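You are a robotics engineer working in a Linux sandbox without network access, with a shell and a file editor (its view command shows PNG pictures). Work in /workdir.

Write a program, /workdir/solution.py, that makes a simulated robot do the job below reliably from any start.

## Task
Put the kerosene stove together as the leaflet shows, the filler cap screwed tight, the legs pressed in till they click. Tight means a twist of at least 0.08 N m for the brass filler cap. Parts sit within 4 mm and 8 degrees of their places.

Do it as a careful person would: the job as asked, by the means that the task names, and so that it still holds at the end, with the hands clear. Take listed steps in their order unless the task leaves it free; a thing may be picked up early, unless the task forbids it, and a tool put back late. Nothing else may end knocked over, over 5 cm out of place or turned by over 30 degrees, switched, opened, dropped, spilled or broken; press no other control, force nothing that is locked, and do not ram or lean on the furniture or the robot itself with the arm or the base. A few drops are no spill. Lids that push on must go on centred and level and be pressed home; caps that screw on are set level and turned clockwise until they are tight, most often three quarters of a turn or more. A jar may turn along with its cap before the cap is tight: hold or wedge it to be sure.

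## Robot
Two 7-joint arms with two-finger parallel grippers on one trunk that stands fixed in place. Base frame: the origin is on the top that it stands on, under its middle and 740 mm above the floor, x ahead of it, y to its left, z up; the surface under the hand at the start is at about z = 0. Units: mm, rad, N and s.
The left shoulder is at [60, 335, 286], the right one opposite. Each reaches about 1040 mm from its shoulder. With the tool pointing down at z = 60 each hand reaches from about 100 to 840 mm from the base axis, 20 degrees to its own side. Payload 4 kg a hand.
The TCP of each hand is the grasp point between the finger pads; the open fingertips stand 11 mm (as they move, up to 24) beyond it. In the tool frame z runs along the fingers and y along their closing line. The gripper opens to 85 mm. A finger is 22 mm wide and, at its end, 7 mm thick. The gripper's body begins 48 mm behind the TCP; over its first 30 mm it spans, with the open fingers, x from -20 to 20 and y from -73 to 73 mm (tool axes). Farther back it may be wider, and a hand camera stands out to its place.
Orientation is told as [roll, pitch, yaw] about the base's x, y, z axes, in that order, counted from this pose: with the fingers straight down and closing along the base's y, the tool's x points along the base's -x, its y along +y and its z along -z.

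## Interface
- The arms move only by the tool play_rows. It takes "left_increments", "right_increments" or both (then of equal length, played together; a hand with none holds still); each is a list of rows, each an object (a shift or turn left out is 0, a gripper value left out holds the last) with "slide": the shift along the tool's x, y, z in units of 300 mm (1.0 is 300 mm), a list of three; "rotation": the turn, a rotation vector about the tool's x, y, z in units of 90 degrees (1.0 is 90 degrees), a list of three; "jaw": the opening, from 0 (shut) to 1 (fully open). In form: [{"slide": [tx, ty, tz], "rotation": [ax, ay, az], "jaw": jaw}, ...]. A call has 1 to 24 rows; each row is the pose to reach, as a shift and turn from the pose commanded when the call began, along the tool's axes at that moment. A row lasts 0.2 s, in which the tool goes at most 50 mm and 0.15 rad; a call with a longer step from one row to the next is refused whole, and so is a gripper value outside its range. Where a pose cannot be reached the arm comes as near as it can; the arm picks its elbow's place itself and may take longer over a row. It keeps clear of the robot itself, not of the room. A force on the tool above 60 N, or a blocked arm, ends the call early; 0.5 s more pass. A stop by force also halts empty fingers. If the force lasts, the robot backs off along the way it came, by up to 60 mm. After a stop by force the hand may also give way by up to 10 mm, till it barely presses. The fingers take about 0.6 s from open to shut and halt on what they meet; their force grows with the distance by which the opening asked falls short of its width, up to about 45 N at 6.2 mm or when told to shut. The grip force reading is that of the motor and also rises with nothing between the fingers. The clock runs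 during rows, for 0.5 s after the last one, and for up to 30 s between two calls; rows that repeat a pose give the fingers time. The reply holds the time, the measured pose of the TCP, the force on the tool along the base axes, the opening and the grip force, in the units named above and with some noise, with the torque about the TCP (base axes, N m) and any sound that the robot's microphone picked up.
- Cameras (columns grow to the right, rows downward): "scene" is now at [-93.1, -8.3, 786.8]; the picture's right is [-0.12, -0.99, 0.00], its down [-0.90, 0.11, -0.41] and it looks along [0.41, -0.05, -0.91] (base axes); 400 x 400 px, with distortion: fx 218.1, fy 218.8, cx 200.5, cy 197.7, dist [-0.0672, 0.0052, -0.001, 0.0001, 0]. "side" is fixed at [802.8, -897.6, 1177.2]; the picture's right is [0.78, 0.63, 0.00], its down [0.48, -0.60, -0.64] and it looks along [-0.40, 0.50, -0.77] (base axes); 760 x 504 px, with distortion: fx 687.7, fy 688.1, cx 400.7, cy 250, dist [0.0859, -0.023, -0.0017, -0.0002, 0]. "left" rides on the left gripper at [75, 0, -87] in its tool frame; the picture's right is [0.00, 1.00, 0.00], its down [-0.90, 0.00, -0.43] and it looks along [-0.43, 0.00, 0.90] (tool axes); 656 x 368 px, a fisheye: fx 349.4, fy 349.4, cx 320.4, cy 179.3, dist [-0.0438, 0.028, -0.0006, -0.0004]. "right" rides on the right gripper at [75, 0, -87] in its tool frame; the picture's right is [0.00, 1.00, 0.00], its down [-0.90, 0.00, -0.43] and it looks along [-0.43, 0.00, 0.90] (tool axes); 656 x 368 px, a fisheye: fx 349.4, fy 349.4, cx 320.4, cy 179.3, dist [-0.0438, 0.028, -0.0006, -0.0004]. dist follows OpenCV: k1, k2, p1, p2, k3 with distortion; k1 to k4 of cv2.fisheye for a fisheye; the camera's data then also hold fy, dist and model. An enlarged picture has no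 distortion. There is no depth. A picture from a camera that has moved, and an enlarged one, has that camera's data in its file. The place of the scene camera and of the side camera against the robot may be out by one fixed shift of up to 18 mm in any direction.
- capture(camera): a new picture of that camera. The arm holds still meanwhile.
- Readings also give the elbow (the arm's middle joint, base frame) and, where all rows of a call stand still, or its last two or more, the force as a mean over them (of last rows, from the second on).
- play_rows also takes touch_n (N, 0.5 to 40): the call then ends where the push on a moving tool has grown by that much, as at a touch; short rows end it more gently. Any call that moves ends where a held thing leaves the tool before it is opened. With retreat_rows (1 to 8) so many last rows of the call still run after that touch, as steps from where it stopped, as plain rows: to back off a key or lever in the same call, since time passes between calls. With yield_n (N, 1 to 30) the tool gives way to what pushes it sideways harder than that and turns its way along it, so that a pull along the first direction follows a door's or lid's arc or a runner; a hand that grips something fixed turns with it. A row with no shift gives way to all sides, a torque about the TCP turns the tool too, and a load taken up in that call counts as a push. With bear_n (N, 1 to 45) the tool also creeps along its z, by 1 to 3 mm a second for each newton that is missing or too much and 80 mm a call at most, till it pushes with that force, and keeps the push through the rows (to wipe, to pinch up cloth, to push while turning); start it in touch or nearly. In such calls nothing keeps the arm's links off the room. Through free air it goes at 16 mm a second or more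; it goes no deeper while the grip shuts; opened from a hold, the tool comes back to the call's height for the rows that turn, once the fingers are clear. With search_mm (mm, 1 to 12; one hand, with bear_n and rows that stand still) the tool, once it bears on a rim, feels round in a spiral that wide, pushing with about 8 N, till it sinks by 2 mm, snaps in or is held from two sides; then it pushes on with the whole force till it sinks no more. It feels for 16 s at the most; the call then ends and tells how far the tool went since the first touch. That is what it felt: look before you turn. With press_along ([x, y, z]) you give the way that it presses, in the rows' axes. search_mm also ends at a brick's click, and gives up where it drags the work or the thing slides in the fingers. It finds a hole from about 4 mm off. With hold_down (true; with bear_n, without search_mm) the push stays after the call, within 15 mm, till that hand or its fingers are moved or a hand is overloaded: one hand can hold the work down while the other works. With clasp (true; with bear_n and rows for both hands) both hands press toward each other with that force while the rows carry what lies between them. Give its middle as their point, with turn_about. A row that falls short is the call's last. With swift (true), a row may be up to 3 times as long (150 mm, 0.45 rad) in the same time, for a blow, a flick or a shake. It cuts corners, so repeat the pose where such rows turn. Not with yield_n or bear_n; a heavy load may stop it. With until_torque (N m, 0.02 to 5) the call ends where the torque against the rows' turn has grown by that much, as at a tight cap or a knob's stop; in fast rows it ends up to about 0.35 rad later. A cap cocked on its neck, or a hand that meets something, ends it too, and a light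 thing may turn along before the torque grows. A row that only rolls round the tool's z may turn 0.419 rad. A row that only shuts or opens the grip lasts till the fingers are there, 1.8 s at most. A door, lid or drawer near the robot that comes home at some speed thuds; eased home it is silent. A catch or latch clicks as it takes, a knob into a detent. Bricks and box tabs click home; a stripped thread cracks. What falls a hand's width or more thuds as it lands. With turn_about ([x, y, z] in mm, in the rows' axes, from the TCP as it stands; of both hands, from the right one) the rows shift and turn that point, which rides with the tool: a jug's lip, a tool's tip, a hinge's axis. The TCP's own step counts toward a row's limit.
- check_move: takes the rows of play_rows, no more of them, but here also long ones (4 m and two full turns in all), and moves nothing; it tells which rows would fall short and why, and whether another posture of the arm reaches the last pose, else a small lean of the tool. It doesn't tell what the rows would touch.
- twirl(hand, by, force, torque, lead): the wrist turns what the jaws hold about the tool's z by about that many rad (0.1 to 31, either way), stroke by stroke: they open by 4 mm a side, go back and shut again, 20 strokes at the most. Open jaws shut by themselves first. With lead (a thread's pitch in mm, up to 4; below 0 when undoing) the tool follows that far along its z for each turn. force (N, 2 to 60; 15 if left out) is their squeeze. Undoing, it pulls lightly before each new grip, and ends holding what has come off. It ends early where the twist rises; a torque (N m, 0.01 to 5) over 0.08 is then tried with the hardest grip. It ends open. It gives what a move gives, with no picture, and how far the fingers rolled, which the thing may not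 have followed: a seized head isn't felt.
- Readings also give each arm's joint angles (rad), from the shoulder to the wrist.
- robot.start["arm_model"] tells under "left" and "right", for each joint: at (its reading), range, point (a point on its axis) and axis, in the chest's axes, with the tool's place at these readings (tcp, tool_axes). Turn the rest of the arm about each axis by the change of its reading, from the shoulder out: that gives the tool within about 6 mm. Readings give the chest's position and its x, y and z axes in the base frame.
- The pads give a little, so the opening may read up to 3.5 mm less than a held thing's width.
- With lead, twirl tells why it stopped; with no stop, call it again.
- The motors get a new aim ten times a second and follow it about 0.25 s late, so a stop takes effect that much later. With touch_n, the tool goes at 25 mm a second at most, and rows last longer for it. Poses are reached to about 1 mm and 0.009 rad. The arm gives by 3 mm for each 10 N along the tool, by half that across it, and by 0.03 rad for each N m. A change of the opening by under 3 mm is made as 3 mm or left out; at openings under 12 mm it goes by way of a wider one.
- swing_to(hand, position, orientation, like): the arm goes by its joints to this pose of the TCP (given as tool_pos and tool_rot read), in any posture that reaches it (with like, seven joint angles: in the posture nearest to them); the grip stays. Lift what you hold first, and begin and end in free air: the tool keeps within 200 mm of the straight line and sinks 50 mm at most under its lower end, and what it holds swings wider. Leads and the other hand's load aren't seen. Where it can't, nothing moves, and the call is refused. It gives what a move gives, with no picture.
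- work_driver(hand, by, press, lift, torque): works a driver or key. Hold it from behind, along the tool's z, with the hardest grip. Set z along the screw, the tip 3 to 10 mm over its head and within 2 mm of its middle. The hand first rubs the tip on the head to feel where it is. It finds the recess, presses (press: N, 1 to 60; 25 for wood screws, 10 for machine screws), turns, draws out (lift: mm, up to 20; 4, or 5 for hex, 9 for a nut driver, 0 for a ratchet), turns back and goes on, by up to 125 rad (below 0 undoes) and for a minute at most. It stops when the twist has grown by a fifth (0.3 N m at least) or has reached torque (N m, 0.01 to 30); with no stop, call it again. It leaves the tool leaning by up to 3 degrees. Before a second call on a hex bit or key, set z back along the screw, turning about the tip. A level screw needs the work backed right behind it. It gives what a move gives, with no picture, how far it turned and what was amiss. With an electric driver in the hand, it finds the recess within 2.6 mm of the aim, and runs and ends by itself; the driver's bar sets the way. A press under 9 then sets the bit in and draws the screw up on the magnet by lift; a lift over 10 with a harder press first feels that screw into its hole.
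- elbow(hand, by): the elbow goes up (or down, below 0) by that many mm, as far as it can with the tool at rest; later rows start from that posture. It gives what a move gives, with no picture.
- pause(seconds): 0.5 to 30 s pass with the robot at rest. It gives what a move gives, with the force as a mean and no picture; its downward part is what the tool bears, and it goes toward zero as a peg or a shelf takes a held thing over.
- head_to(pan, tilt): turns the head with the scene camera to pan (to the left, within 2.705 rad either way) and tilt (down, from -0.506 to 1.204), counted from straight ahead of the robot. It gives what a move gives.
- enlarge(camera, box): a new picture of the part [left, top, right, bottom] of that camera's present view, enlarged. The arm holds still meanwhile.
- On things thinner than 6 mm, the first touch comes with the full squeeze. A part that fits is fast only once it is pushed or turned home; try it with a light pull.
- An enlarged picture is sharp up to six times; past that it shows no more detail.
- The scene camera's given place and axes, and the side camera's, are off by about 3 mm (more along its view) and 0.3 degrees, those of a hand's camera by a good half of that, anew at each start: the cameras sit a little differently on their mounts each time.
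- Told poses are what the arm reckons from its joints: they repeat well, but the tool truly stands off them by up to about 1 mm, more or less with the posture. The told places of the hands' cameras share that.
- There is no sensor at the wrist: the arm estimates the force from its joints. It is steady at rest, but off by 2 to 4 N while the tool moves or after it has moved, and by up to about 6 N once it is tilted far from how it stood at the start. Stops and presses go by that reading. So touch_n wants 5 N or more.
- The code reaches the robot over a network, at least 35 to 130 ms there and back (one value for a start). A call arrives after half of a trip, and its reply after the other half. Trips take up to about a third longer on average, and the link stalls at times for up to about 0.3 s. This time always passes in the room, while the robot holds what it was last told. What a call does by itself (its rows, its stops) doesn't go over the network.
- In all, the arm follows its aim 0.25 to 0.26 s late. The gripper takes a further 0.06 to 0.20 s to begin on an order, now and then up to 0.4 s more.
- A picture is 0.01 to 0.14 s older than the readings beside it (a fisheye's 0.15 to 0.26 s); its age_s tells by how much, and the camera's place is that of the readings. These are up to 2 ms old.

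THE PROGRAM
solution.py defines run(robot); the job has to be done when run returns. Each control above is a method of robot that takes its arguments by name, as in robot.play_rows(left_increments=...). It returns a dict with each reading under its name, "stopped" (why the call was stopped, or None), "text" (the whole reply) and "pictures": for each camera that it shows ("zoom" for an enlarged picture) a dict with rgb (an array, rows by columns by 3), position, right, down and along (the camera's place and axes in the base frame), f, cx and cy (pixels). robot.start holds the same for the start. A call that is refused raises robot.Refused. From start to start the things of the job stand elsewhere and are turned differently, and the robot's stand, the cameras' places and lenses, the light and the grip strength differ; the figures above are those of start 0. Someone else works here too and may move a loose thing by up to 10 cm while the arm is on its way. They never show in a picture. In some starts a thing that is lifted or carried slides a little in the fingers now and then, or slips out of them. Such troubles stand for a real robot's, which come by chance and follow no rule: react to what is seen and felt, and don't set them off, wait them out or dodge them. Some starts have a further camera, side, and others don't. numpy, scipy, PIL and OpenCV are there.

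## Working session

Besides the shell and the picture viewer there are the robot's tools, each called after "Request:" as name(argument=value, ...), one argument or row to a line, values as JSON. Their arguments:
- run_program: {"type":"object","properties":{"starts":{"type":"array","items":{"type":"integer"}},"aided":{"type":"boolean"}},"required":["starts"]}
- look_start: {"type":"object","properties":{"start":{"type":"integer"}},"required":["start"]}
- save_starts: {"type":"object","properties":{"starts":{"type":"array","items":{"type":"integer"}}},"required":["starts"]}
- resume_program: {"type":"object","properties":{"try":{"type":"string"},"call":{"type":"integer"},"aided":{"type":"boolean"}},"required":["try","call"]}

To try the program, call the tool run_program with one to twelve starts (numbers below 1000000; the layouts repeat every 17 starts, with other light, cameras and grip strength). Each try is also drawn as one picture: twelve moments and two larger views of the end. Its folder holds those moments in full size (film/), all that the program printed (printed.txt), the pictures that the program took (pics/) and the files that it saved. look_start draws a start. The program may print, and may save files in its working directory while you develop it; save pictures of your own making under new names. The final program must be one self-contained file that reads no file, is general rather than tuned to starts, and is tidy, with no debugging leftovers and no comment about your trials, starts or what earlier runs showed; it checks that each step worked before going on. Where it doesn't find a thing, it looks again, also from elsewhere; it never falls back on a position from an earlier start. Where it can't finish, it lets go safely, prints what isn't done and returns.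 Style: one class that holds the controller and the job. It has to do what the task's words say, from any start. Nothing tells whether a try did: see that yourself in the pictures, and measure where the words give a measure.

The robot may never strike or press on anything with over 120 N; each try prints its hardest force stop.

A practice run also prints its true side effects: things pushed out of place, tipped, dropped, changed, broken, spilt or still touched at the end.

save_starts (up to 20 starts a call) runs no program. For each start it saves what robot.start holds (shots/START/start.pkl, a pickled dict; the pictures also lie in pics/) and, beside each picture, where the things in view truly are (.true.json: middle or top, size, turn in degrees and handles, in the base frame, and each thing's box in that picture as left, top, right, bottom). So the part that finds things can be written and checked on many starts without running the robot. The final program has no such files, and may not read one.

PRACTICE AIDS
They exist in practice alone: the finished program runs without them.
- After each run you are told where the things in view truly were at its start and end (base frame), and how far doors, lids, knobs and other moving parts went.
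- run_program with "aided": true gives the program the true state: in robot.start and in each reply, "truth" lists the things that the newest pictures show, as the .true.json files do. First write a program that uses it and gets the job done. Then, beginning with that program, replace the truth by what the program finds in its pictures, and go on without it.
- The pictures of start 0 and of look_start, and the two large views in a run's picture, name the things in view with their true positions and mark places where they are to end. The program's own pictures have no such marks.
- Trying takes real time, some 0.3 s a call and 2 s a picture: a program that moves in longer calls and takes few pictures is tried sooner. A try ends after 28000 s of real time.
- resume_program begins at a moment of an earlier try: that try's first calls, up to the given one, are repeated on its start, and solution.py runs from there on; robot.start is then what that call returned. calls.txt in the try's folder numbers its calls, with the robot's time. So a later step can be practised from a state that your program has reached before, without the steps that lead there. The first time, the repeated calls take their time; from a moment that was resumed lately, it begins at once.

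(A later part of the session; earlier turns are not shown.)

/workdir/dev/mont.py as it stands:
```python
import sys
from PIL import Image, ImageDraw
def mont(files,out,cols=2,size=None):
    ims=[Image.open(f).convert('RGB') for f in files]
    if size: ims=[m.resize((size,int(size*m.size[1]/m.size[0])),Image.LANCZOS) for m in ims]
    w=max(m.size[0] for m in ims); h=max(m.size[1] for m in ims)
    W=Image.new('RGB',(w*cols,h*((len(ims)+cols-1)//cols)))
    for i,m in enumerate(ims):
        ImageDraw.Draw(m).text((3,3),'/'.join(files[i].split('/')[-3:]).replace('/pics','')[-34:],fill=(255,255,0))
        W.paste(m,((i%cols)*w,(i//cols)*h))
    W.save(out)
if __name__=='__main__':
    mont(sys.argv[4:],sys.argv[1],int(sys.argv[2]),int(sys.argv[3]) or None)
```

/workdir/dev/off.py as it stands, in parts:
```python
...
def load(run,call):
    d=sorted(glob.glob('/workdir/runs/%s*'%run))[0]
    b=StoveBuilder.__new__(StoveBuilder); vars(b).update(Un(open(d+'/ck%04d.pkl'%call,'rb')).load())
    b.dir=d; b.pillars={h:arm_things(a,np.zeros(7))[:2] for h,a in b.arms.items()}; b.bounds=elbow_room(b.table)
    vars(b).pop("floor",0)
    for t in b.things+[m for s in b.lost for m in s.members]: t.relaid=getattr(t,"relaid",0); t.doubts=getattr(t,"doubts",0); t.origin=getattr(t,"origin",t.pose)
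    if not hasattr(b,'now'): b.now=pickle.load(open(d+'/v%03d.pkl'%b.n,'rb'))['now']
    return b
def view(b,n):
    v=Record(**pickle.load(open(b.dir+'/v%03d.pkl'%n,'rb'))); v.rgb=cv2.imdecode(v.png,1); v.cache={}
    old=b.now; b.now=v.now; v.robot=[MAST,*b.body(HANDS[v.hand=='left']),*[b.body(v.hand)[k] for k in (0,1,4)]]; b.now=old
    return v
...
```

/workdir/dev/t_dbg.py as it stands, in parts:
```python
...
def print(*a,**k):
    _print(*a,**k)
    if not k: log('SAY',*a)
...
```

View /workdir/runs/026_start4/film.png

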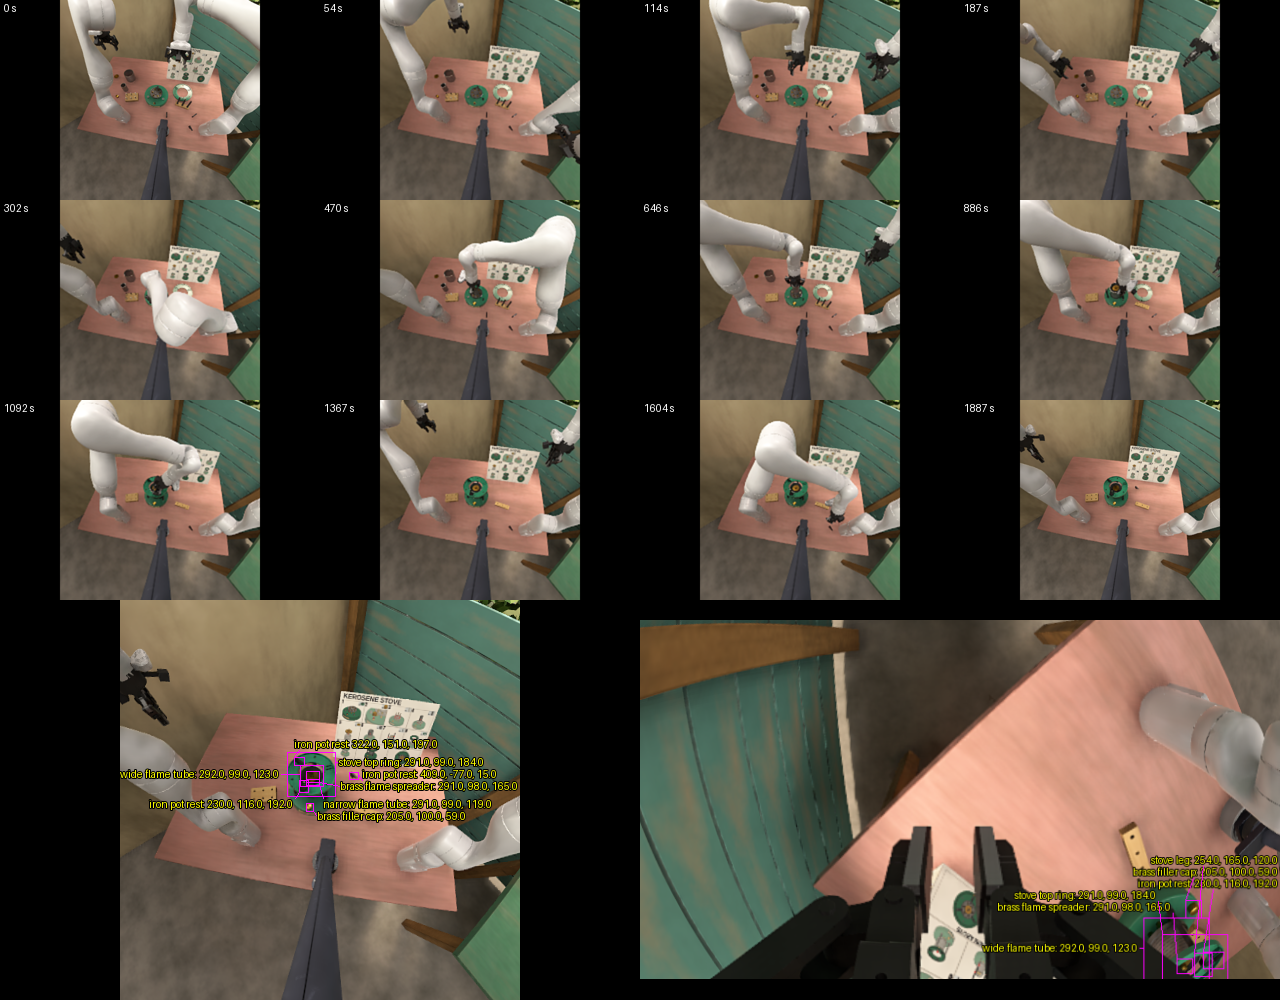

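```bash
cd /workdir/dev; sed -n 716,882p ../runs/026_start4/log.txt | cut -c1-210
```

```text
PLAN rest [129.65 -16.56  15.  ] 1 None 0.7s
PLAN rest [ 162.58 -247.     15.  ] 1 ('left', np.float64(11.8), 68, 'tilts', 30, 30) 2.6s
  #574 1003.6 swing r [356.3, -100.7, 259.1] [0.016, -0.235, -2.367] F [-1.8, 1.4, -1.6] w 16.7  [0.66, 0.377, -0.035, 1.576, 0.047, 1.422, 0.07] 
  #575 1006.2 swing r [424.0, -356.2, 326.7] [0.009, -0.115, 3.14] F [0.1, 0.0, -0.4] w 16.7  [-0.063, 0.222, 0.0, 1.548, 0.016, 1.487, 0.058] 
  #576 1008.8 swing r [300.1, -576.4, 390.7] [-0.003, 0.0, 2.355] F [-0.2, -1.9, -0.3] w 16.7  [-0.691, 0.068, 0.126, 1.52, -0.012, 1.553, 0.03] 
  #577 1010.2 play_ l [300.4, 575.2, 390.6] [0.004, -0.002, -1.567] F [0.2, -1.2, 0.2] w 19.0   
  #578 1013.2 swing l [478.6, 403.7, 304.6] [-0.304, 0.046, 3.019] F [-0.1, -0.7, 4.1] w 19.0  [0.059, 0.227, 0.026, 1.655, 0.314, 1.204, -0.024] 
  #579 1016.2 swing l [473.2, 55.6, 226.6] [-0.399, -0.326, 1.222] F [0.5, 1.0, 0.5] w 19.0  [0.88, 0.387, 0.014, 1.789, 0.63, 0.855, 0.726] 
  #580 1019.2 swing l [114.9, -194.9, 131.7] [0.002, -0.527, -0.836] F [0.4, 0.4, -0.4] w 19.0  [1.693, 0.545, 0.007, 1.927, 0.934, 0.489, 1.485] 
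  view 97 left zoom 3.0
  fit rest [97] s=0.73 at [ 163.25 -245.03    0.04] moved [0.67 1.98 0.04] [ 0.    0.   -0.03]
  #583 1021.7 play_ l [142.3, -222.9, 61.0] [0.0, -0.525, -0.834] F [-2.1, -0.7, 0.8] w 19.0   
  view 98 left zoom 2.0
  fit rest [97, 98] s=0.75 at [ 163.65 -245.45   -0.4 ] moved [ 0.4  -0.42 -0.44] [ 0.    0.   -0.03]
  #586 1023.9 play_ l [144.0, -223.3, 60.9] [0.0, -0.527, -0.832] F [-1.8, -0.6, -0.6] w 19.0   
  #587 1025.9 play_ l [152.3, -232.9, 37.3] [0.0, -0.527, -0.832] F [-1.4, 0.2, 1.9] w 19.0 {'touch_n': 9}  
  #588 1027.3 play_ l [152.4, -232.8, 37.2] [0.0, -0.527, -0.832] F [-1.2, 0.0, 2.1] w 9.2   
  #589 1029.6 play_ l [153.3, -233.0, 82.4] [0.0, -0.527, -0.832] F [-1.2, -0.5, -0.6] w 9.2 {'touch_n': 20}  
  #590 1032.2 play_ l [153.2, -233.3, 292.5] [0.0, -0.525, -0.832] F [-1.9, 0.0, -2.6] w 9.2   
  #591 1037.1 swing l [328.6, 19.6, 253.7] [-0.019, 0.033, 1.721] F [-0.8, 0.1, -0.2] w 8.8  [0.887, 0.267, 0.044, 1.726, -0.016, 1.11, 0.583] 
  #592 1042.4 swing l [323.8, 157.0, 292.4] [-0.003, -0.53, -2.105] F [-1.8, -2.2, -0.9] w 8.8  [0.131, 0.159, 0.026, 1.881, -0.49, 1.372, -0.974] 
  #593 1044.9 play_ l [324.1, 158.1, 243.0] [-0.003, -0.531, -2.107] F [-1.6, 0.0, 1.4] w 8.8 {'touch_n': 14}  
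  #594 1046.0 pause l [324.1, 158.1, 243.4] [-0.003, -0.529, -2.107] F [-1.8, 0.2, 1.6] w 8.8   
  view 99 left zoom 1.7
  fit rest [99] s=0.55 at [313.8  141.99 205.31] moved [-1.5  -1.57 -0.53] [-0.95  0.5   0.  ]
  fit ring [99] s=0.67 at [289.67  99.6  175.93] moved [ 0.15 -0.19  0.33] [ 0.07 -0.02  0.13]
  #596 1047.6 play_ l [329.6, 167.6, 243.6] [-0.007, -0.503, -2.096] F [-0.3, -2.0, 3.0] w 8.8 {'touch_n': 14}  
  #597 1048.6 play_ l [330.1, 165.8, 232.7] [-0.007, -0.503, -2.096] F [0.0, -0.8, 2.1] w 8.8 {'touch_n': 14}  
  #598 1049.4 play_ l [330.3, 165.7, 232.6] [-0.007, -0.503, -2.096] F [0.0, -0.8, 2.2] w 8.8 {'touch_n': 14}  
  #599 1050.2 play_ l [330.2, 167.0, 232.3] [-0.007, -0.503, -2.096] F [0.8, -0.4, 1.7] w 8.8 {'touch_n': 14}  
  #600 1053.4 play_ l [330.5, 167.3, 221.1] [-0.007, -0.503, -2.096] F [0.5, 0.3, 4.8] w 8.8 {'touch_n': 7}  
  #601 1054.6 play_ l [330.4, 167.2, 220.0] [-0.007, -0.503, -2.096] F [-0.6, -0.6, 2.2] w 19.0   
  #602 1056.0 play_ l [330.4, 167.1, 252.8] [-0.005, -0.501, -2.098] F [-1.3, -1.2, -1.1] w 19.0   
RELEASED rest [326.04 161.08 182.59] [ 0.42 -0.12 59.63]
  view 100 left zoom 1.6
  fit ring [100] s=0.65 at [289.49  99.43 175.66] moved [-0.17 -0.16  0.05] [0.01 0.02 0.01]
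  view 101 left zoom 2.0
  fit None [101] s=0.61 at [289.43  99.32  95.07] moved [-0.11 -0.14 -0.03] [-0.   -0.    0.14]
  fit rest [101] s=0.59 at [322.03 151.7  181.92] moved [1.73 0.29 0.3 ] [-0.77 -1.9  -0.  ]
TRUTH [('iron pot rest', [322.0, 151.0, 197.0], 60.0, 0)] mine [321.56 151.88 196.62]
CHECKPOINT 606 step 15 rest try 1 clock 1057.0
PLAN rest [129.65 -16.56  15.  ] 1 ('left', np.float64(14.2), 112, 'tilts', 30, 30) 1.0s
  #607 1061.0 play_ l [330.5, 167.3, 252.6] [-0.007, -0.503, -2.096] F [-1.3, -1.1, -1.2] w 53.0   
  #608 1063.6 swing l [269.7, 38.3, 236.5] [0.009, -0.45, 2.896] F [0.4, 1.6, 4.2] w 53.0  [0.766, 0.469, 0.019, 1.585, -0.229, 1.487, -0.438] 
  #609 1065.9 swing l [137.3, -80.3, 215.4] [0.002, -0.527, 1.693] F [-0.4, 0.3, 4.3] w 53.0  [1.386, 0.731, -0.026, 1.218, 0.035, 1.719, 0.035] 
  #610 1067.1 play_ l [137.8, -79.9, 125.6] [0.003, -0.527, 1.695] F [-1.6, 1.1, 3.8] w 53.0   
  view 102 left zoom 2.9
  fit rest [102] s=0.68 at [130.62 -15.6   -0.25] moved [ 0.97  0.96 -0.25] [ 0.    0.   -0.02]
  #613 1069.8 play_ l [133.8, -38.7, 53.2] [0.003, -0.527, 1.695] F [-1.7, -1.7, 3.9] w 53.0   
  view 103 left zoom 2.0
  fit rest [102, 103] s=0.75 at [130.6  -14.75  -0.86] moved [-0.02  0.85 -0.61] [ 0.    0.   -0.32]
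  #616 1071.9 play_ l [133.8, -38.4, 54.2] [0.003, -0.526, 1.695] F [-1.4, -1.2, 3.6] w 53.0   
  #617 1072.7 play_ l [133.7, -37.4, 53.0] [0.003, -0.526, 1.695] F [-2.2, -1.7, 4.0] w 53.0   
  #618 1074.5 play_ l [132.0, -26.9, 34.5] [0.003, -0.527, 1.695] F [-3.3, -1.8, 4.9] w 53.0 {'touch_n': 9}  
  #619 1076.2 play_ l [132.1, -27.1, 34.5] [0.003, -0.526, 1.695] F [-2.8, -2.3, 5.1] w 42.8   
  #620 1078.5 play_ l [131.8, -26.9, 80.1] [0.003, -0.526, 1.695] F [0.5, 0.2, 0.8] w 42.8 {'touch_n': 20}  
  #621 1080.7 play_ l [131.4, -26.5, 260.7] [0.003, -0.526, 1.695] F [-2.8, 0.9, 0.9] w 42.8   
  #622 1082.6 swing l [229.8, 88.3, 259.9] [0.003, -0.525, 1.571] F [-1.2, -2.4, 2.7] w 42.8  [1.159, 0.379, -0.002, 1.686, 0.197, 1.567, 0.358] 
  #623 1083.9 play_ l [229.4, 87.4, 241.6] [0.005, -0.527, 1.571] F [-0.5, 0.1, 3.7] w 42.8 {'touch_n': 14}  
  #624 1085.0 pause l [229.5, 87.4, 241.5] [0.005, -0.525, 1.571] F [-0.3, 0.4, 3.6] w 42.8   
  view 104 left zoom 1.8
  fit rest [104] s=0.80 at [228.61 100.58 206.05] moved [-0.7   0.78 -0.08] [ 0.62 -0.61 -0.  ]
  fit ring [104] s=0.58 at [289.95  99.37 176.05] moved [ 0.29 -0.22  0.44] [-0.06 -0.34  0.02]
  #626 1086.5 play_ l [230.7, 86.3, 229.2] [0.005, -0.525, 1.571] F [-1.0, 0.7, 4.8] w 42.8 {'touch_n': 14}  
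  #627 1087.3 play_ l [230.6, 86.4, 229.4] [0.003, -0.525, 1.571] F [-0.9, 0.9, 4.6] w 42.8 {'touch_n': 14}  
  #628 1089.5 play_ l [230.8, 86.4, 225.8] [0.005, -0.525, 1.569] F [-2.1, 0.9, 3.7] w 42.8 {'touch_n': 7}  stopped in row 8 (left hand): the force on the tool changed by as much as was asked; the commanded pos
  #629 1091.1 play_ l [230.6, 86.4, 225.8] [0.005, -0.525, 1.571] F [-1.5, 0.0, 4.0] w 42.8 {'touch_n': 8}  stopped in row 5 (left hand): the force on the tool changed by as much as was asked; the commanded pos
  #630 1092.1 play_ l [230.4, 87.0, 242.6] [0.005, -0.525, 1.571] F [-2.1, 1.6, 1.7] w 42.8   
  #631 1093.0 swing l [230.4, 87.0, 241.2] [0.014, -0.515, 1.566] F [-0.8, 0.9, 2.4] w 42.8  [1.145, 0.398, -0.012, 1.717, 0.194, 1.51, 0.354] 
  #632 1094.0 pause l [230.5, 87.0, 241.3] [0.012, -0.515, 1.565] F [-0.9, 0.8, 2.6] w 42.8   
  view 105 left zoom 1.8
  fit rest [105] s=0.80 at [229.47  99.82 205.83] moved [-0.66  0.76  0.02] [ 0.69 -0.59 -0.01]
  fit rest [105] s=0.80 at [229.48  99.8  205.85] moved [ 0.06 -0.03  0.12] [ 0.18 -0.03 -0.  ]
  fit ring [105] s=0.57 at [290.04  99.1  176.08] moved [ 0.13 -0.28  0.47] [-0.13 -0.43  0.06]
  #634 1095.7 play_ l [231.1, 86.9, 229.3] [0.012, -0.517, 1.566] F [-1.7, 0.5, 2.6] w 42.8 {'touch_n': 14}  
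  #635 1097.7 play_ l [230.7, 87.2, 225.7] [0.012, -0.517, 1.566] F [-1.6, 0.8, 5.1] w 42.8 {'touch_n': 7}  stopped in row 7 (left hand): the force on the tool changed by as much as was asked; the commanded pos
  #636 1099.3 play_ l [230.6, 86.9, 225.7] [0.012, -0.515, 1.566] F [-0.6, 1.3, 4.2] w 42.8 {'touch_n': 8}  stopped in row 5 (left hand): the force on the tool changed by as much as was asked; the commanded pos
  #637 1100.3 play_ l [230.8, 87.1, 242.2] [0.012, -0.515, 1.566] F [0.2, 0.7, 1.0] w 42.8   
  #638 1101.1 swing l [230.9, 87.1, 240.9] [0.012, -0.517, 1.566] F [0.5, 1.4, 2.9] w 42.8  [1.14, 0.4, -0.019, 1.717, 0.197, 1.51, 0.353] 
  #639 1102.2 pause l [230.9, 86.9, 241.3] [0.012, -0.515, 1.566] F [0.3, 1.4, 3.0] w 42.8   
  view 106 left zoom 1.8
  fit rest [106] s=0.80 at [229.9   99.73 205.71] moved [-0.61  0.77 -0.1 ] [ 0.7  -0.61 -0.01]
  fit rest [106] s=0.80 at [229.89  99.72 205.72] moved [ 0.04 -0.   -0.1 ] [ 0.08 -0.01 -0.  ]
  fit ring [106] s=0.58 at [289.93  99.54 175.83] moved [-0.05  0.42  0.22] [-0.04 -0.52 -0.17]
  #641 1103.9 play_ l [230.8, 87.7, 228.7] [0.012, -0.515, 1.567] F [0.3, 1.0, 4.3] w 42.8 {'touch_n': 14}  
  #642 1106.1 play_ l [230.7, 87.2, 225.8] [0.012, -0.515, 1.566] F [-1.4, 1.4, 4.3] w 42.8 {'touch_n': 7}  stopped in row 8 (left hand): the force on the tool changed by as much as was asked; the commanded pos
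  #643 1107.6 play_ l [230.6, 87.1, 225.8] [0.012, -0.515, 1.566] F [-1.4, 1.5, 4.1] w 42.8 {'touch_n': 8}  stopped in row 5 (left hand): the force on the tool changed by as much as was asked; the commanded pos
  #644 1108.6 play_ l [230.8, 87.4, 242.1] [0.012, -0.515, 1.566] F [-2.8, -0.6, 2.2] w 42.8   
  #645 1109.5 swing l [230.8, 87.4, 241.7] [0.012, -0.515, 1.566] F [-2.8, -0.4, 1.9] w 42.8  [1.134, 0.398, -0.026, 1.717, 0.199, 1.511, 0.351] 
  #646 1110.5 pause l [230.8, 87.4, 241.7] [0.012, -0.515, 1.566] F [-2.8, -0.3, 2.0] w 42.8   
  view 107 left zoom 1.8
  fit rest [107] s=0.79 at [229.68 100.27 206.09] moved [-0.74  0.82 -0.12] [ 0.63 -0.6  -0.01]
  fit rest [107] s=0.79 at [229.69 100.23 206.14] moved [-0.12  0.01  0.03] [ 0.09 -0.03 -0.  ]
  fit ring [107] s=0.57 at [290.15  98.71 176.24] moved [ 0.29 -0.83  0.64] [-0.09 -0.32  0.2 ]
  #648 1112.2 play_ l [230.7, 87.5, 229.3] [0.012, -0.515, 1.566] F [-2.6, 0.7, 3.1] w 42.8 {'touch_n': 14}  
  #649 1114.5 play_ l [230.7, 87.6, 225.7] [0.012, -0.515, 1.566] F [-1.8, 1.5, 3.1] w 42.8 {'touch_n': 7}  stopped in row 8 (left hand): the force on the tool changed by as much as was asked; the commanded pos
  #650 1116.0 play_ l [230.6, 87.5, 225.7] [0.012, -0.515, 1.566] F [-1.9, 1.4, 3.0] w 42.8 {'touch_n': 8}  stopped in row 5 (left hand): the force on the tool changed by as much as was asked; the commanded pos
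  #651 1117.0 play_ l [230.4, 88.2, 242.8] [0.012, -0.515, 1.566] F [-1.3, 0.4, 2.6] w 42.8   
  #652 1117.9 swing l [230.9, 85.8, 241.1] [0.012, -0.517, 1.565] F [-0.6, 1.0, 3.3] w 42.8  [1.131, 0.401, -0.033, 1.714, 0.199, 1.511, 0.347] 
  #653 1119.0 pause l [230.9, 86.0, 241.3] [0.012, -0.515, 1.565] F [-0.7, 1.3, 3.4] w 42.8   
  view 108 left zoom 1.8
  fit rest [108] s=0.79 at [229.92  98.92 206.  ] moved [-0.61  0.87  0.19] [ 0.67 -0.66 -0.01]
  fit rest [108] s=0.79 at [229.92  98.91 206.  ] moved [0.13 0.04 0.3 ] [-0.01 -0.07 -0.  ]
  fit ring [108] s=0.60 at [290.14  99.28 176.13] moved [0.04 0.56 0.52] [-0.16 -0.49 -0.19]
  #655 1120.7 play_ l [230.9, 86.0, 229.1] [0.012, -0.515, 1.565] F [-0.2, 0.1, 3.2] w 42.8 {'touch_n': 14}  
  #656 1122.6 play_ l [231.0, 86.3, 225.9] [0.012, -0.517, 1.566] F [-2.3, -1.6, 4.8] w 42.8 {'touch_n': 7}  stopped in row 7 (left hand): the force on the tool changed by as much as was asked; the commanded po
  #657 1124.1 play_ l [231.0, 86.1, 225.9] [0.012, -0.515, 1.566] F [-2.1, -1.1, 5.1] w 42.8 {'touch_n': 8}  stopped in row 5 (left hand): the force on the tool changed by as much as was asked; the commanded po
  #658 1125.1 play_ l [230.7, 85.5, 242.0] [0.012, -0.515, 1.566] F [-1.1, 0.1, 0.7] w 42.8   
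  #659 1126.0 swing l [230.6, 86.7, 241.1] [0.012, -0.515, 1.567] F [-0.1, 0.4, 1.4] w 42.8  [1.126, 0.4, -0.038, 1.716, 0.201, 1.511, 0.346] 
  #660 1127.1 pause l [230.6, 86.7, 241.0] [0.012, -0.515, 1.566] F [-0.1, 0.5, 1.4] w 42.8   
  view 109 left zoom 1.8
  fit rest [109] s=0.79 at [229.91  99.42 205.61] moved [-0.3   0.67  0.1 ] [ 0.55 -0.61 -0.01]
  fit rest [109] s=0.79 at [229.93  99.42 205.65] moved [ 0.32 -0.2  -0.05] [ 0.13 -0.02 -0.  ]
  fit ring [109] s=0.59 at [290.34  98.8  176.24] moved [ 0.27 -0.5   0.64] [-0.1  -0.33  0.11]
  #662 1128.5 play_ l [231.2, 89.8, 240.2] [0.012, -0.515, 1.566] F [0.1, -0.7, 1.5] w 42.8 {'touch_n': 14}  
  #663 1129.5 play_ l [230.3, 89.7, 230.0] [0.012, -0.515, 1.566] F [-0.4, 1.9, 3.2] w 42.8 {'touch_n': 14}  
  #664 1130.3 play_ l [230.4, 89.8, 230.2] [0.012, -0.515, 1.566] F [-0.6, 1.8, 3.4] w 42.8 {'touch_n': 14}  
  #665 1131.1 play_ l [231.9, 89.0, 228.8] [0.012, -0.515, 1.567] F [-0.7, 0.9, 3.4] w 42.8 {'touch_n': 14}  
  #666 1131.8 play_ l [230.3, 89.8, 229.9] [0.012, -0.515, 1.566] F [-0.1, 0.6, 2.8] w 42.8 {'touch_n': 14}  
  #667 1134.0 play_ l [230.6, 89.8, 225.9] [0.012, -0.515, 1.566] F [-0.3, -0.6, 4.5] w 42.8 {'touch_n': 7}  stopped in row 8 (left hand): the force on the tool changed by as much as was asked; the commanded po
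  #668 1135.6 play_ l [230.6, 89.6, 225.9] [0.012, -0.515, 1.566] F [-2.2, 0.3, 4.8] w 42.8 {'touch_n': 8}  stopped in row 5 (left hand): the force on the tool changed by as much as was asked; the commanded pos
  #669 1136.6 play_ l [230.6, 89.3, 242.5] [0.012, -0.515, 1.566] F [-0.2, 0.8, 2.8] w 42.8   
  #670 1137.5 swing l [231.1, 86.5, 241.1] [0.012, -0.516, 1.566] F [0.1, 1.9, 2.2] w 42.8  [1.121, 0.401, -0.045, 1.714, 0.204, 1.511, 0.342] 
  #671 1138.6 pause l [231.1, 86.7, 241.3] [0.012, -0.515, 1.566] F [0.2, 2.0, 2.2] w 42.8   
  view 110 left zoom 1.8
  fit rest [110] s=0.80 at [230.28  99.4  205.69] moved [-0.44  0.65 -0.12] [ 0.69 -0.72 -0.01]
  fit rest [110] s=0.79 at [230.27  99.45 205.65] moved [-0.14  0.03 -0.26] [ 0.06 -0.13 -0.  ]
  fit ring [110] s=0.57 at [290.26  99.13 175.96] moved [-0.03  0.32  0.35] [-0.12 -0.42 -0.01]
  #673 1140.1 play_ l [230.2, 84.0, 241.1] [0.012, -0.517, 1.565] F [0.1, 2.6, 1.8] w 42.8 {'touch_n': 14}  
  #674 1141.1 play_ l [231.5, 84.6, 228.8] [0.012, -0.515, 1.566] F [-0.5, -0.1, 2.1] w 42.8 {'touch_n': 14}  
  #675 1141.9 play_ l [230.2, 84.3, 229.6] [0.012, -0.515, 1.566] F [-1.2, 1.3, 2.4] w 42.8 {'touch_n': 14}  
  #676 1142.7 play_ l [230.3, 84.3, 229.5] [0.012, -0.515, 1.566] F [-1.3, 1.2, 2.4] w 42.8 {'touch_n': 14}  
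  #677 1143.5 play_ l [231.6, 84.7, 229.4] [0.012, -0.515, 1.567] F [-1.3, 1.2, 2.6] w 42.8 {'touch_n': 14}  
  #678 1145.5 play_ l [231.5, 84.0, 225.9] [0.012, -0.516, 1.566] F [-1.1, 1.1, 5.1] w 42.8 {'touch_n': 7}  stopped in row 7 (left hand): the force on the tool changed by as much as was asked; the commanded pos
  #679 1147.0 play_ l [231.5, 83.9, 225.9] [0.012, -0.515, 1.566] F [-1.1, 1.2, 5.2] w 42.8 {'touch_n': 8}  stopped in row 5 (left hand): the force on the tool changed by as much as was asked; the commanded pos
  #680 1148.1 play_ l [231.3, 84.3, 242.1] [0.012, -0.515, 1.566] F [0.3, -0.3, 2.2] w 42.8   
SAY the rest does not go in
  #681 1149.5 swing r [300.5, -576.2, 390.6] [-0.003, 0.0, 2.355] F [-0.4, -2.2, -0.2] w 16.7  [-0.689, 0.068, 0.126, 1.52, -0.012, 1.553, 0.028] 
SAY the left hand has no free way
  #682 1151.6 play_ l [231.2, 84.4, 225.8] [0.014, -0.515, 1.566] F [-2.4, 1.2, 4.8] w 42.8 {'touch_n': 7}  stopped in row 7 (left hand): the force on the tool changed by as much as was asked; the commanded pos
  #683 1152.8 play_ l [231.2, 84.4, 225.8] [0.012, -0.515, 1.565] F [-2.5, 1.6, 4.4] w 53.7   
  #684 1154.1 play_ l [231.3, 83.9, 257.7] [0.012, -0.513, 1.566] F [-1.5, 2.0, 2.8] w 53.7   
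  #685 1155.3 play_ l [231.3, 83.9, 257.6] [0.012, -0.515, 1.566] F [-1.6, 2.0, 2.8] w 58.8   
  #686 1158.3 play_ l [231.8, 84.2, 318.8] [0.012, -0.513, 1.567] F [-1.8, -1.9, 2.4] w 58.8 {'touch_n': 15}  
CHECKPOINT 686 step 15 rest try 2 clock 1158.3
  #687 1162.2 swing l [166.1, 153.6, 370.2] [-0.005, 0.351, 2.095] F [-0.5, -3.5, 0.1] w 58.8  [1.009, -0.534, 0.0, 2.065, -0.009, 1.262, 0.037] 
  view 111 left zoom 1.0
search rest  [(0.06, 0.25, 1.0, [-118.0, -351.0, 15.0]), (0.05, 0.2, 1.0, [-118.0, -350.0, 22.0])]
  #690 1166.6 swing r [421.2, -323.8, 377.3] [-0.033, 0.175, -3.009] F [-0.8, -0.6, -1.3] w 16.7  [-0.283, -0.003, -0.239, 1.653, -0.065, 1.325, 0.188] 
  #691 1169.9 swing r [315.3, -54.7, 370.0] [0.0, 0.349, -2.094] F [-1.0, -2.1, -2.9] w 16.3  [0.634, -0.087, -0.087, 1.799, -0.131, 1.103, 0.365] 
  view 112 right zoom 1.0
search rest  [(0.4, 0.76, 0.52, [253.0, -240.0, 15.0]), (0.36, 0.74, 0.52, [254.0, -240.0, 9.0]), (0.08, 0.22, 1.0, [666.0, -525.0, 15.0])]
  #694 1175.0 swing r [320.1, -336.1, 390.9] [-0.002, 0.0, 3.14] F [-1.2, -1.1, 0.0] w 16.7  [-0.01, -0.129, 0.017, 1.709, 0.002, 1.562, 0.024] 
  #695 1179.6 swing l [304.6, 158.1, 402.3] [0.0, -0.349, -2.1] F [-2.7, -0.7, 1.9] w 58.8  [0.372, -0.017, 0.108, 1.63, -0.335, 1.62, -1.306] 
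  view 113 left zoom 1.8
  #698 1185.5 swing l [236.1, 157.1, 402.6] [0.0, -0.349, -1.051] F [-0.2, -0.7, -0.4] w 58.8  [0.497, -0.407, -0.037, 1.909, -0.19, 1.335, -2.608] 
  view 114 left zoom 1.8
  #701 1198.6 swing l [211.2, 64.4, 402.5] [0.0, -0.347, 0.527] F [-0.1, -0.4, 1.3] w 58.8  [1.192, 0.03, -0.195, 1.581, 0.333, 1.648, 1.234] 
  view 115 left zoom 1.8
  #704 1204.8 swing l [329.8, 64.2, 402.2] [-0.002, -0.349, 2.622] F [-2.7, -0.8, 3.2] w 58.8  [0.735, 0.41, 0.024, 1.093, -0.079, 1.983, -0.208] 
  view 116 left zoom 1.8
  fit None [113] s=0.55 at [289.62  99.44 105.51] moved [-0.49  0.42 -0.1 ] [-0.   -0.    0.06]
  fit None [114] s=0.55 at [289.5   99.25 105.3 ] moved [-0.6   0.24 -0.31] [-0.   -0.    0.07]
  fit None [115] s=0.56 at [290.18  98.82 105.54] moved [ 0.08 -0.2  -0.07] [ 0.   -0.    0.01]
  fit None [116] s=0.61 at [290.03  99.2  105.9 ] moved [-0.08  0.18  0.3 ] [-0.   -0.    0.03]
ANYWHERE rest [113, 114, 115, 116] merit 0.20 [269.21 126.48 152.16] axis [-0.75 -0.38  0.54] 12.8s
  #707 1228.7 swing l [365.8, 195.5, 370.1] [0.002, 0.345, -2.098] F [-2.5, 1.2, 2.0] w 58.8  [0.75, 0.063, 0.028, 1.649, 0.339, 1.501, -1.801] 
```

```bash
cd /workdir/dev; R=../runs/026_start4; python3 mont.py /tmp/m.png 3 520 $R/o103.jpg $R/o104.jpg $R/o110.jpg $R/o145.jpg $R/o146.jpg $R/o147.jpg; python3 - <<'EOF'
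from off import *
b=load('026_start4',606)
for n in (104,105,110,113):
    v=view(b,n); print([(t['name'],t['centre'],t['yaw'],t['tilt']) for t in v.now['truth'] if 'rest' in t['name'] or 'ring' in t['name']])
EOF
```

```text
[('stove top ring', [291.0, 99.0, 184.0], -91.0, 0), ('iron pot rest', [229.0, 99.0, 222.0], -180.0, 0), ('iron pot rest', [54.0, -217.0, 15.0], 32.0, 0), ('iron pot rest', [322.0, 151.0, 197.0], 60.0, 0)]
[('stove top ring', [291.0, 99.0, 184.0], -91.0, 0), ('iron pot rest', [230.0, 99.0, 222.0], -180.0, 1), ('iron pot rest', [54.0, -217.0, 15.0], 32.0, 0), ('iron pot rest', [322.0, 151.0, 197.0], 60.0, 0)]
[('stove top ring', [291.0, 99.0, 184.0], -91.0, 0), ('iron pot rest', [231.0, 98.0, 221.0], -180.0, 1), ('iron pot rest', [54.0, -217.0, 15.0], 32.0, 0), ('iron pot rest', [322.0, 151.0, 197.0], 60.0, 0)]
[('stove top ring', [291.0, 99.0, 184.0], -91.0, 0), ('iron pot rest', [230.0, 116.0, 192.0], 178.0, 115), ('iron pot rest', [54.0, -217.0, 15.0], 32.0, 0), ('iron pot rest', [322.0, 151.0, 197.0], 60.0, 0)]
```

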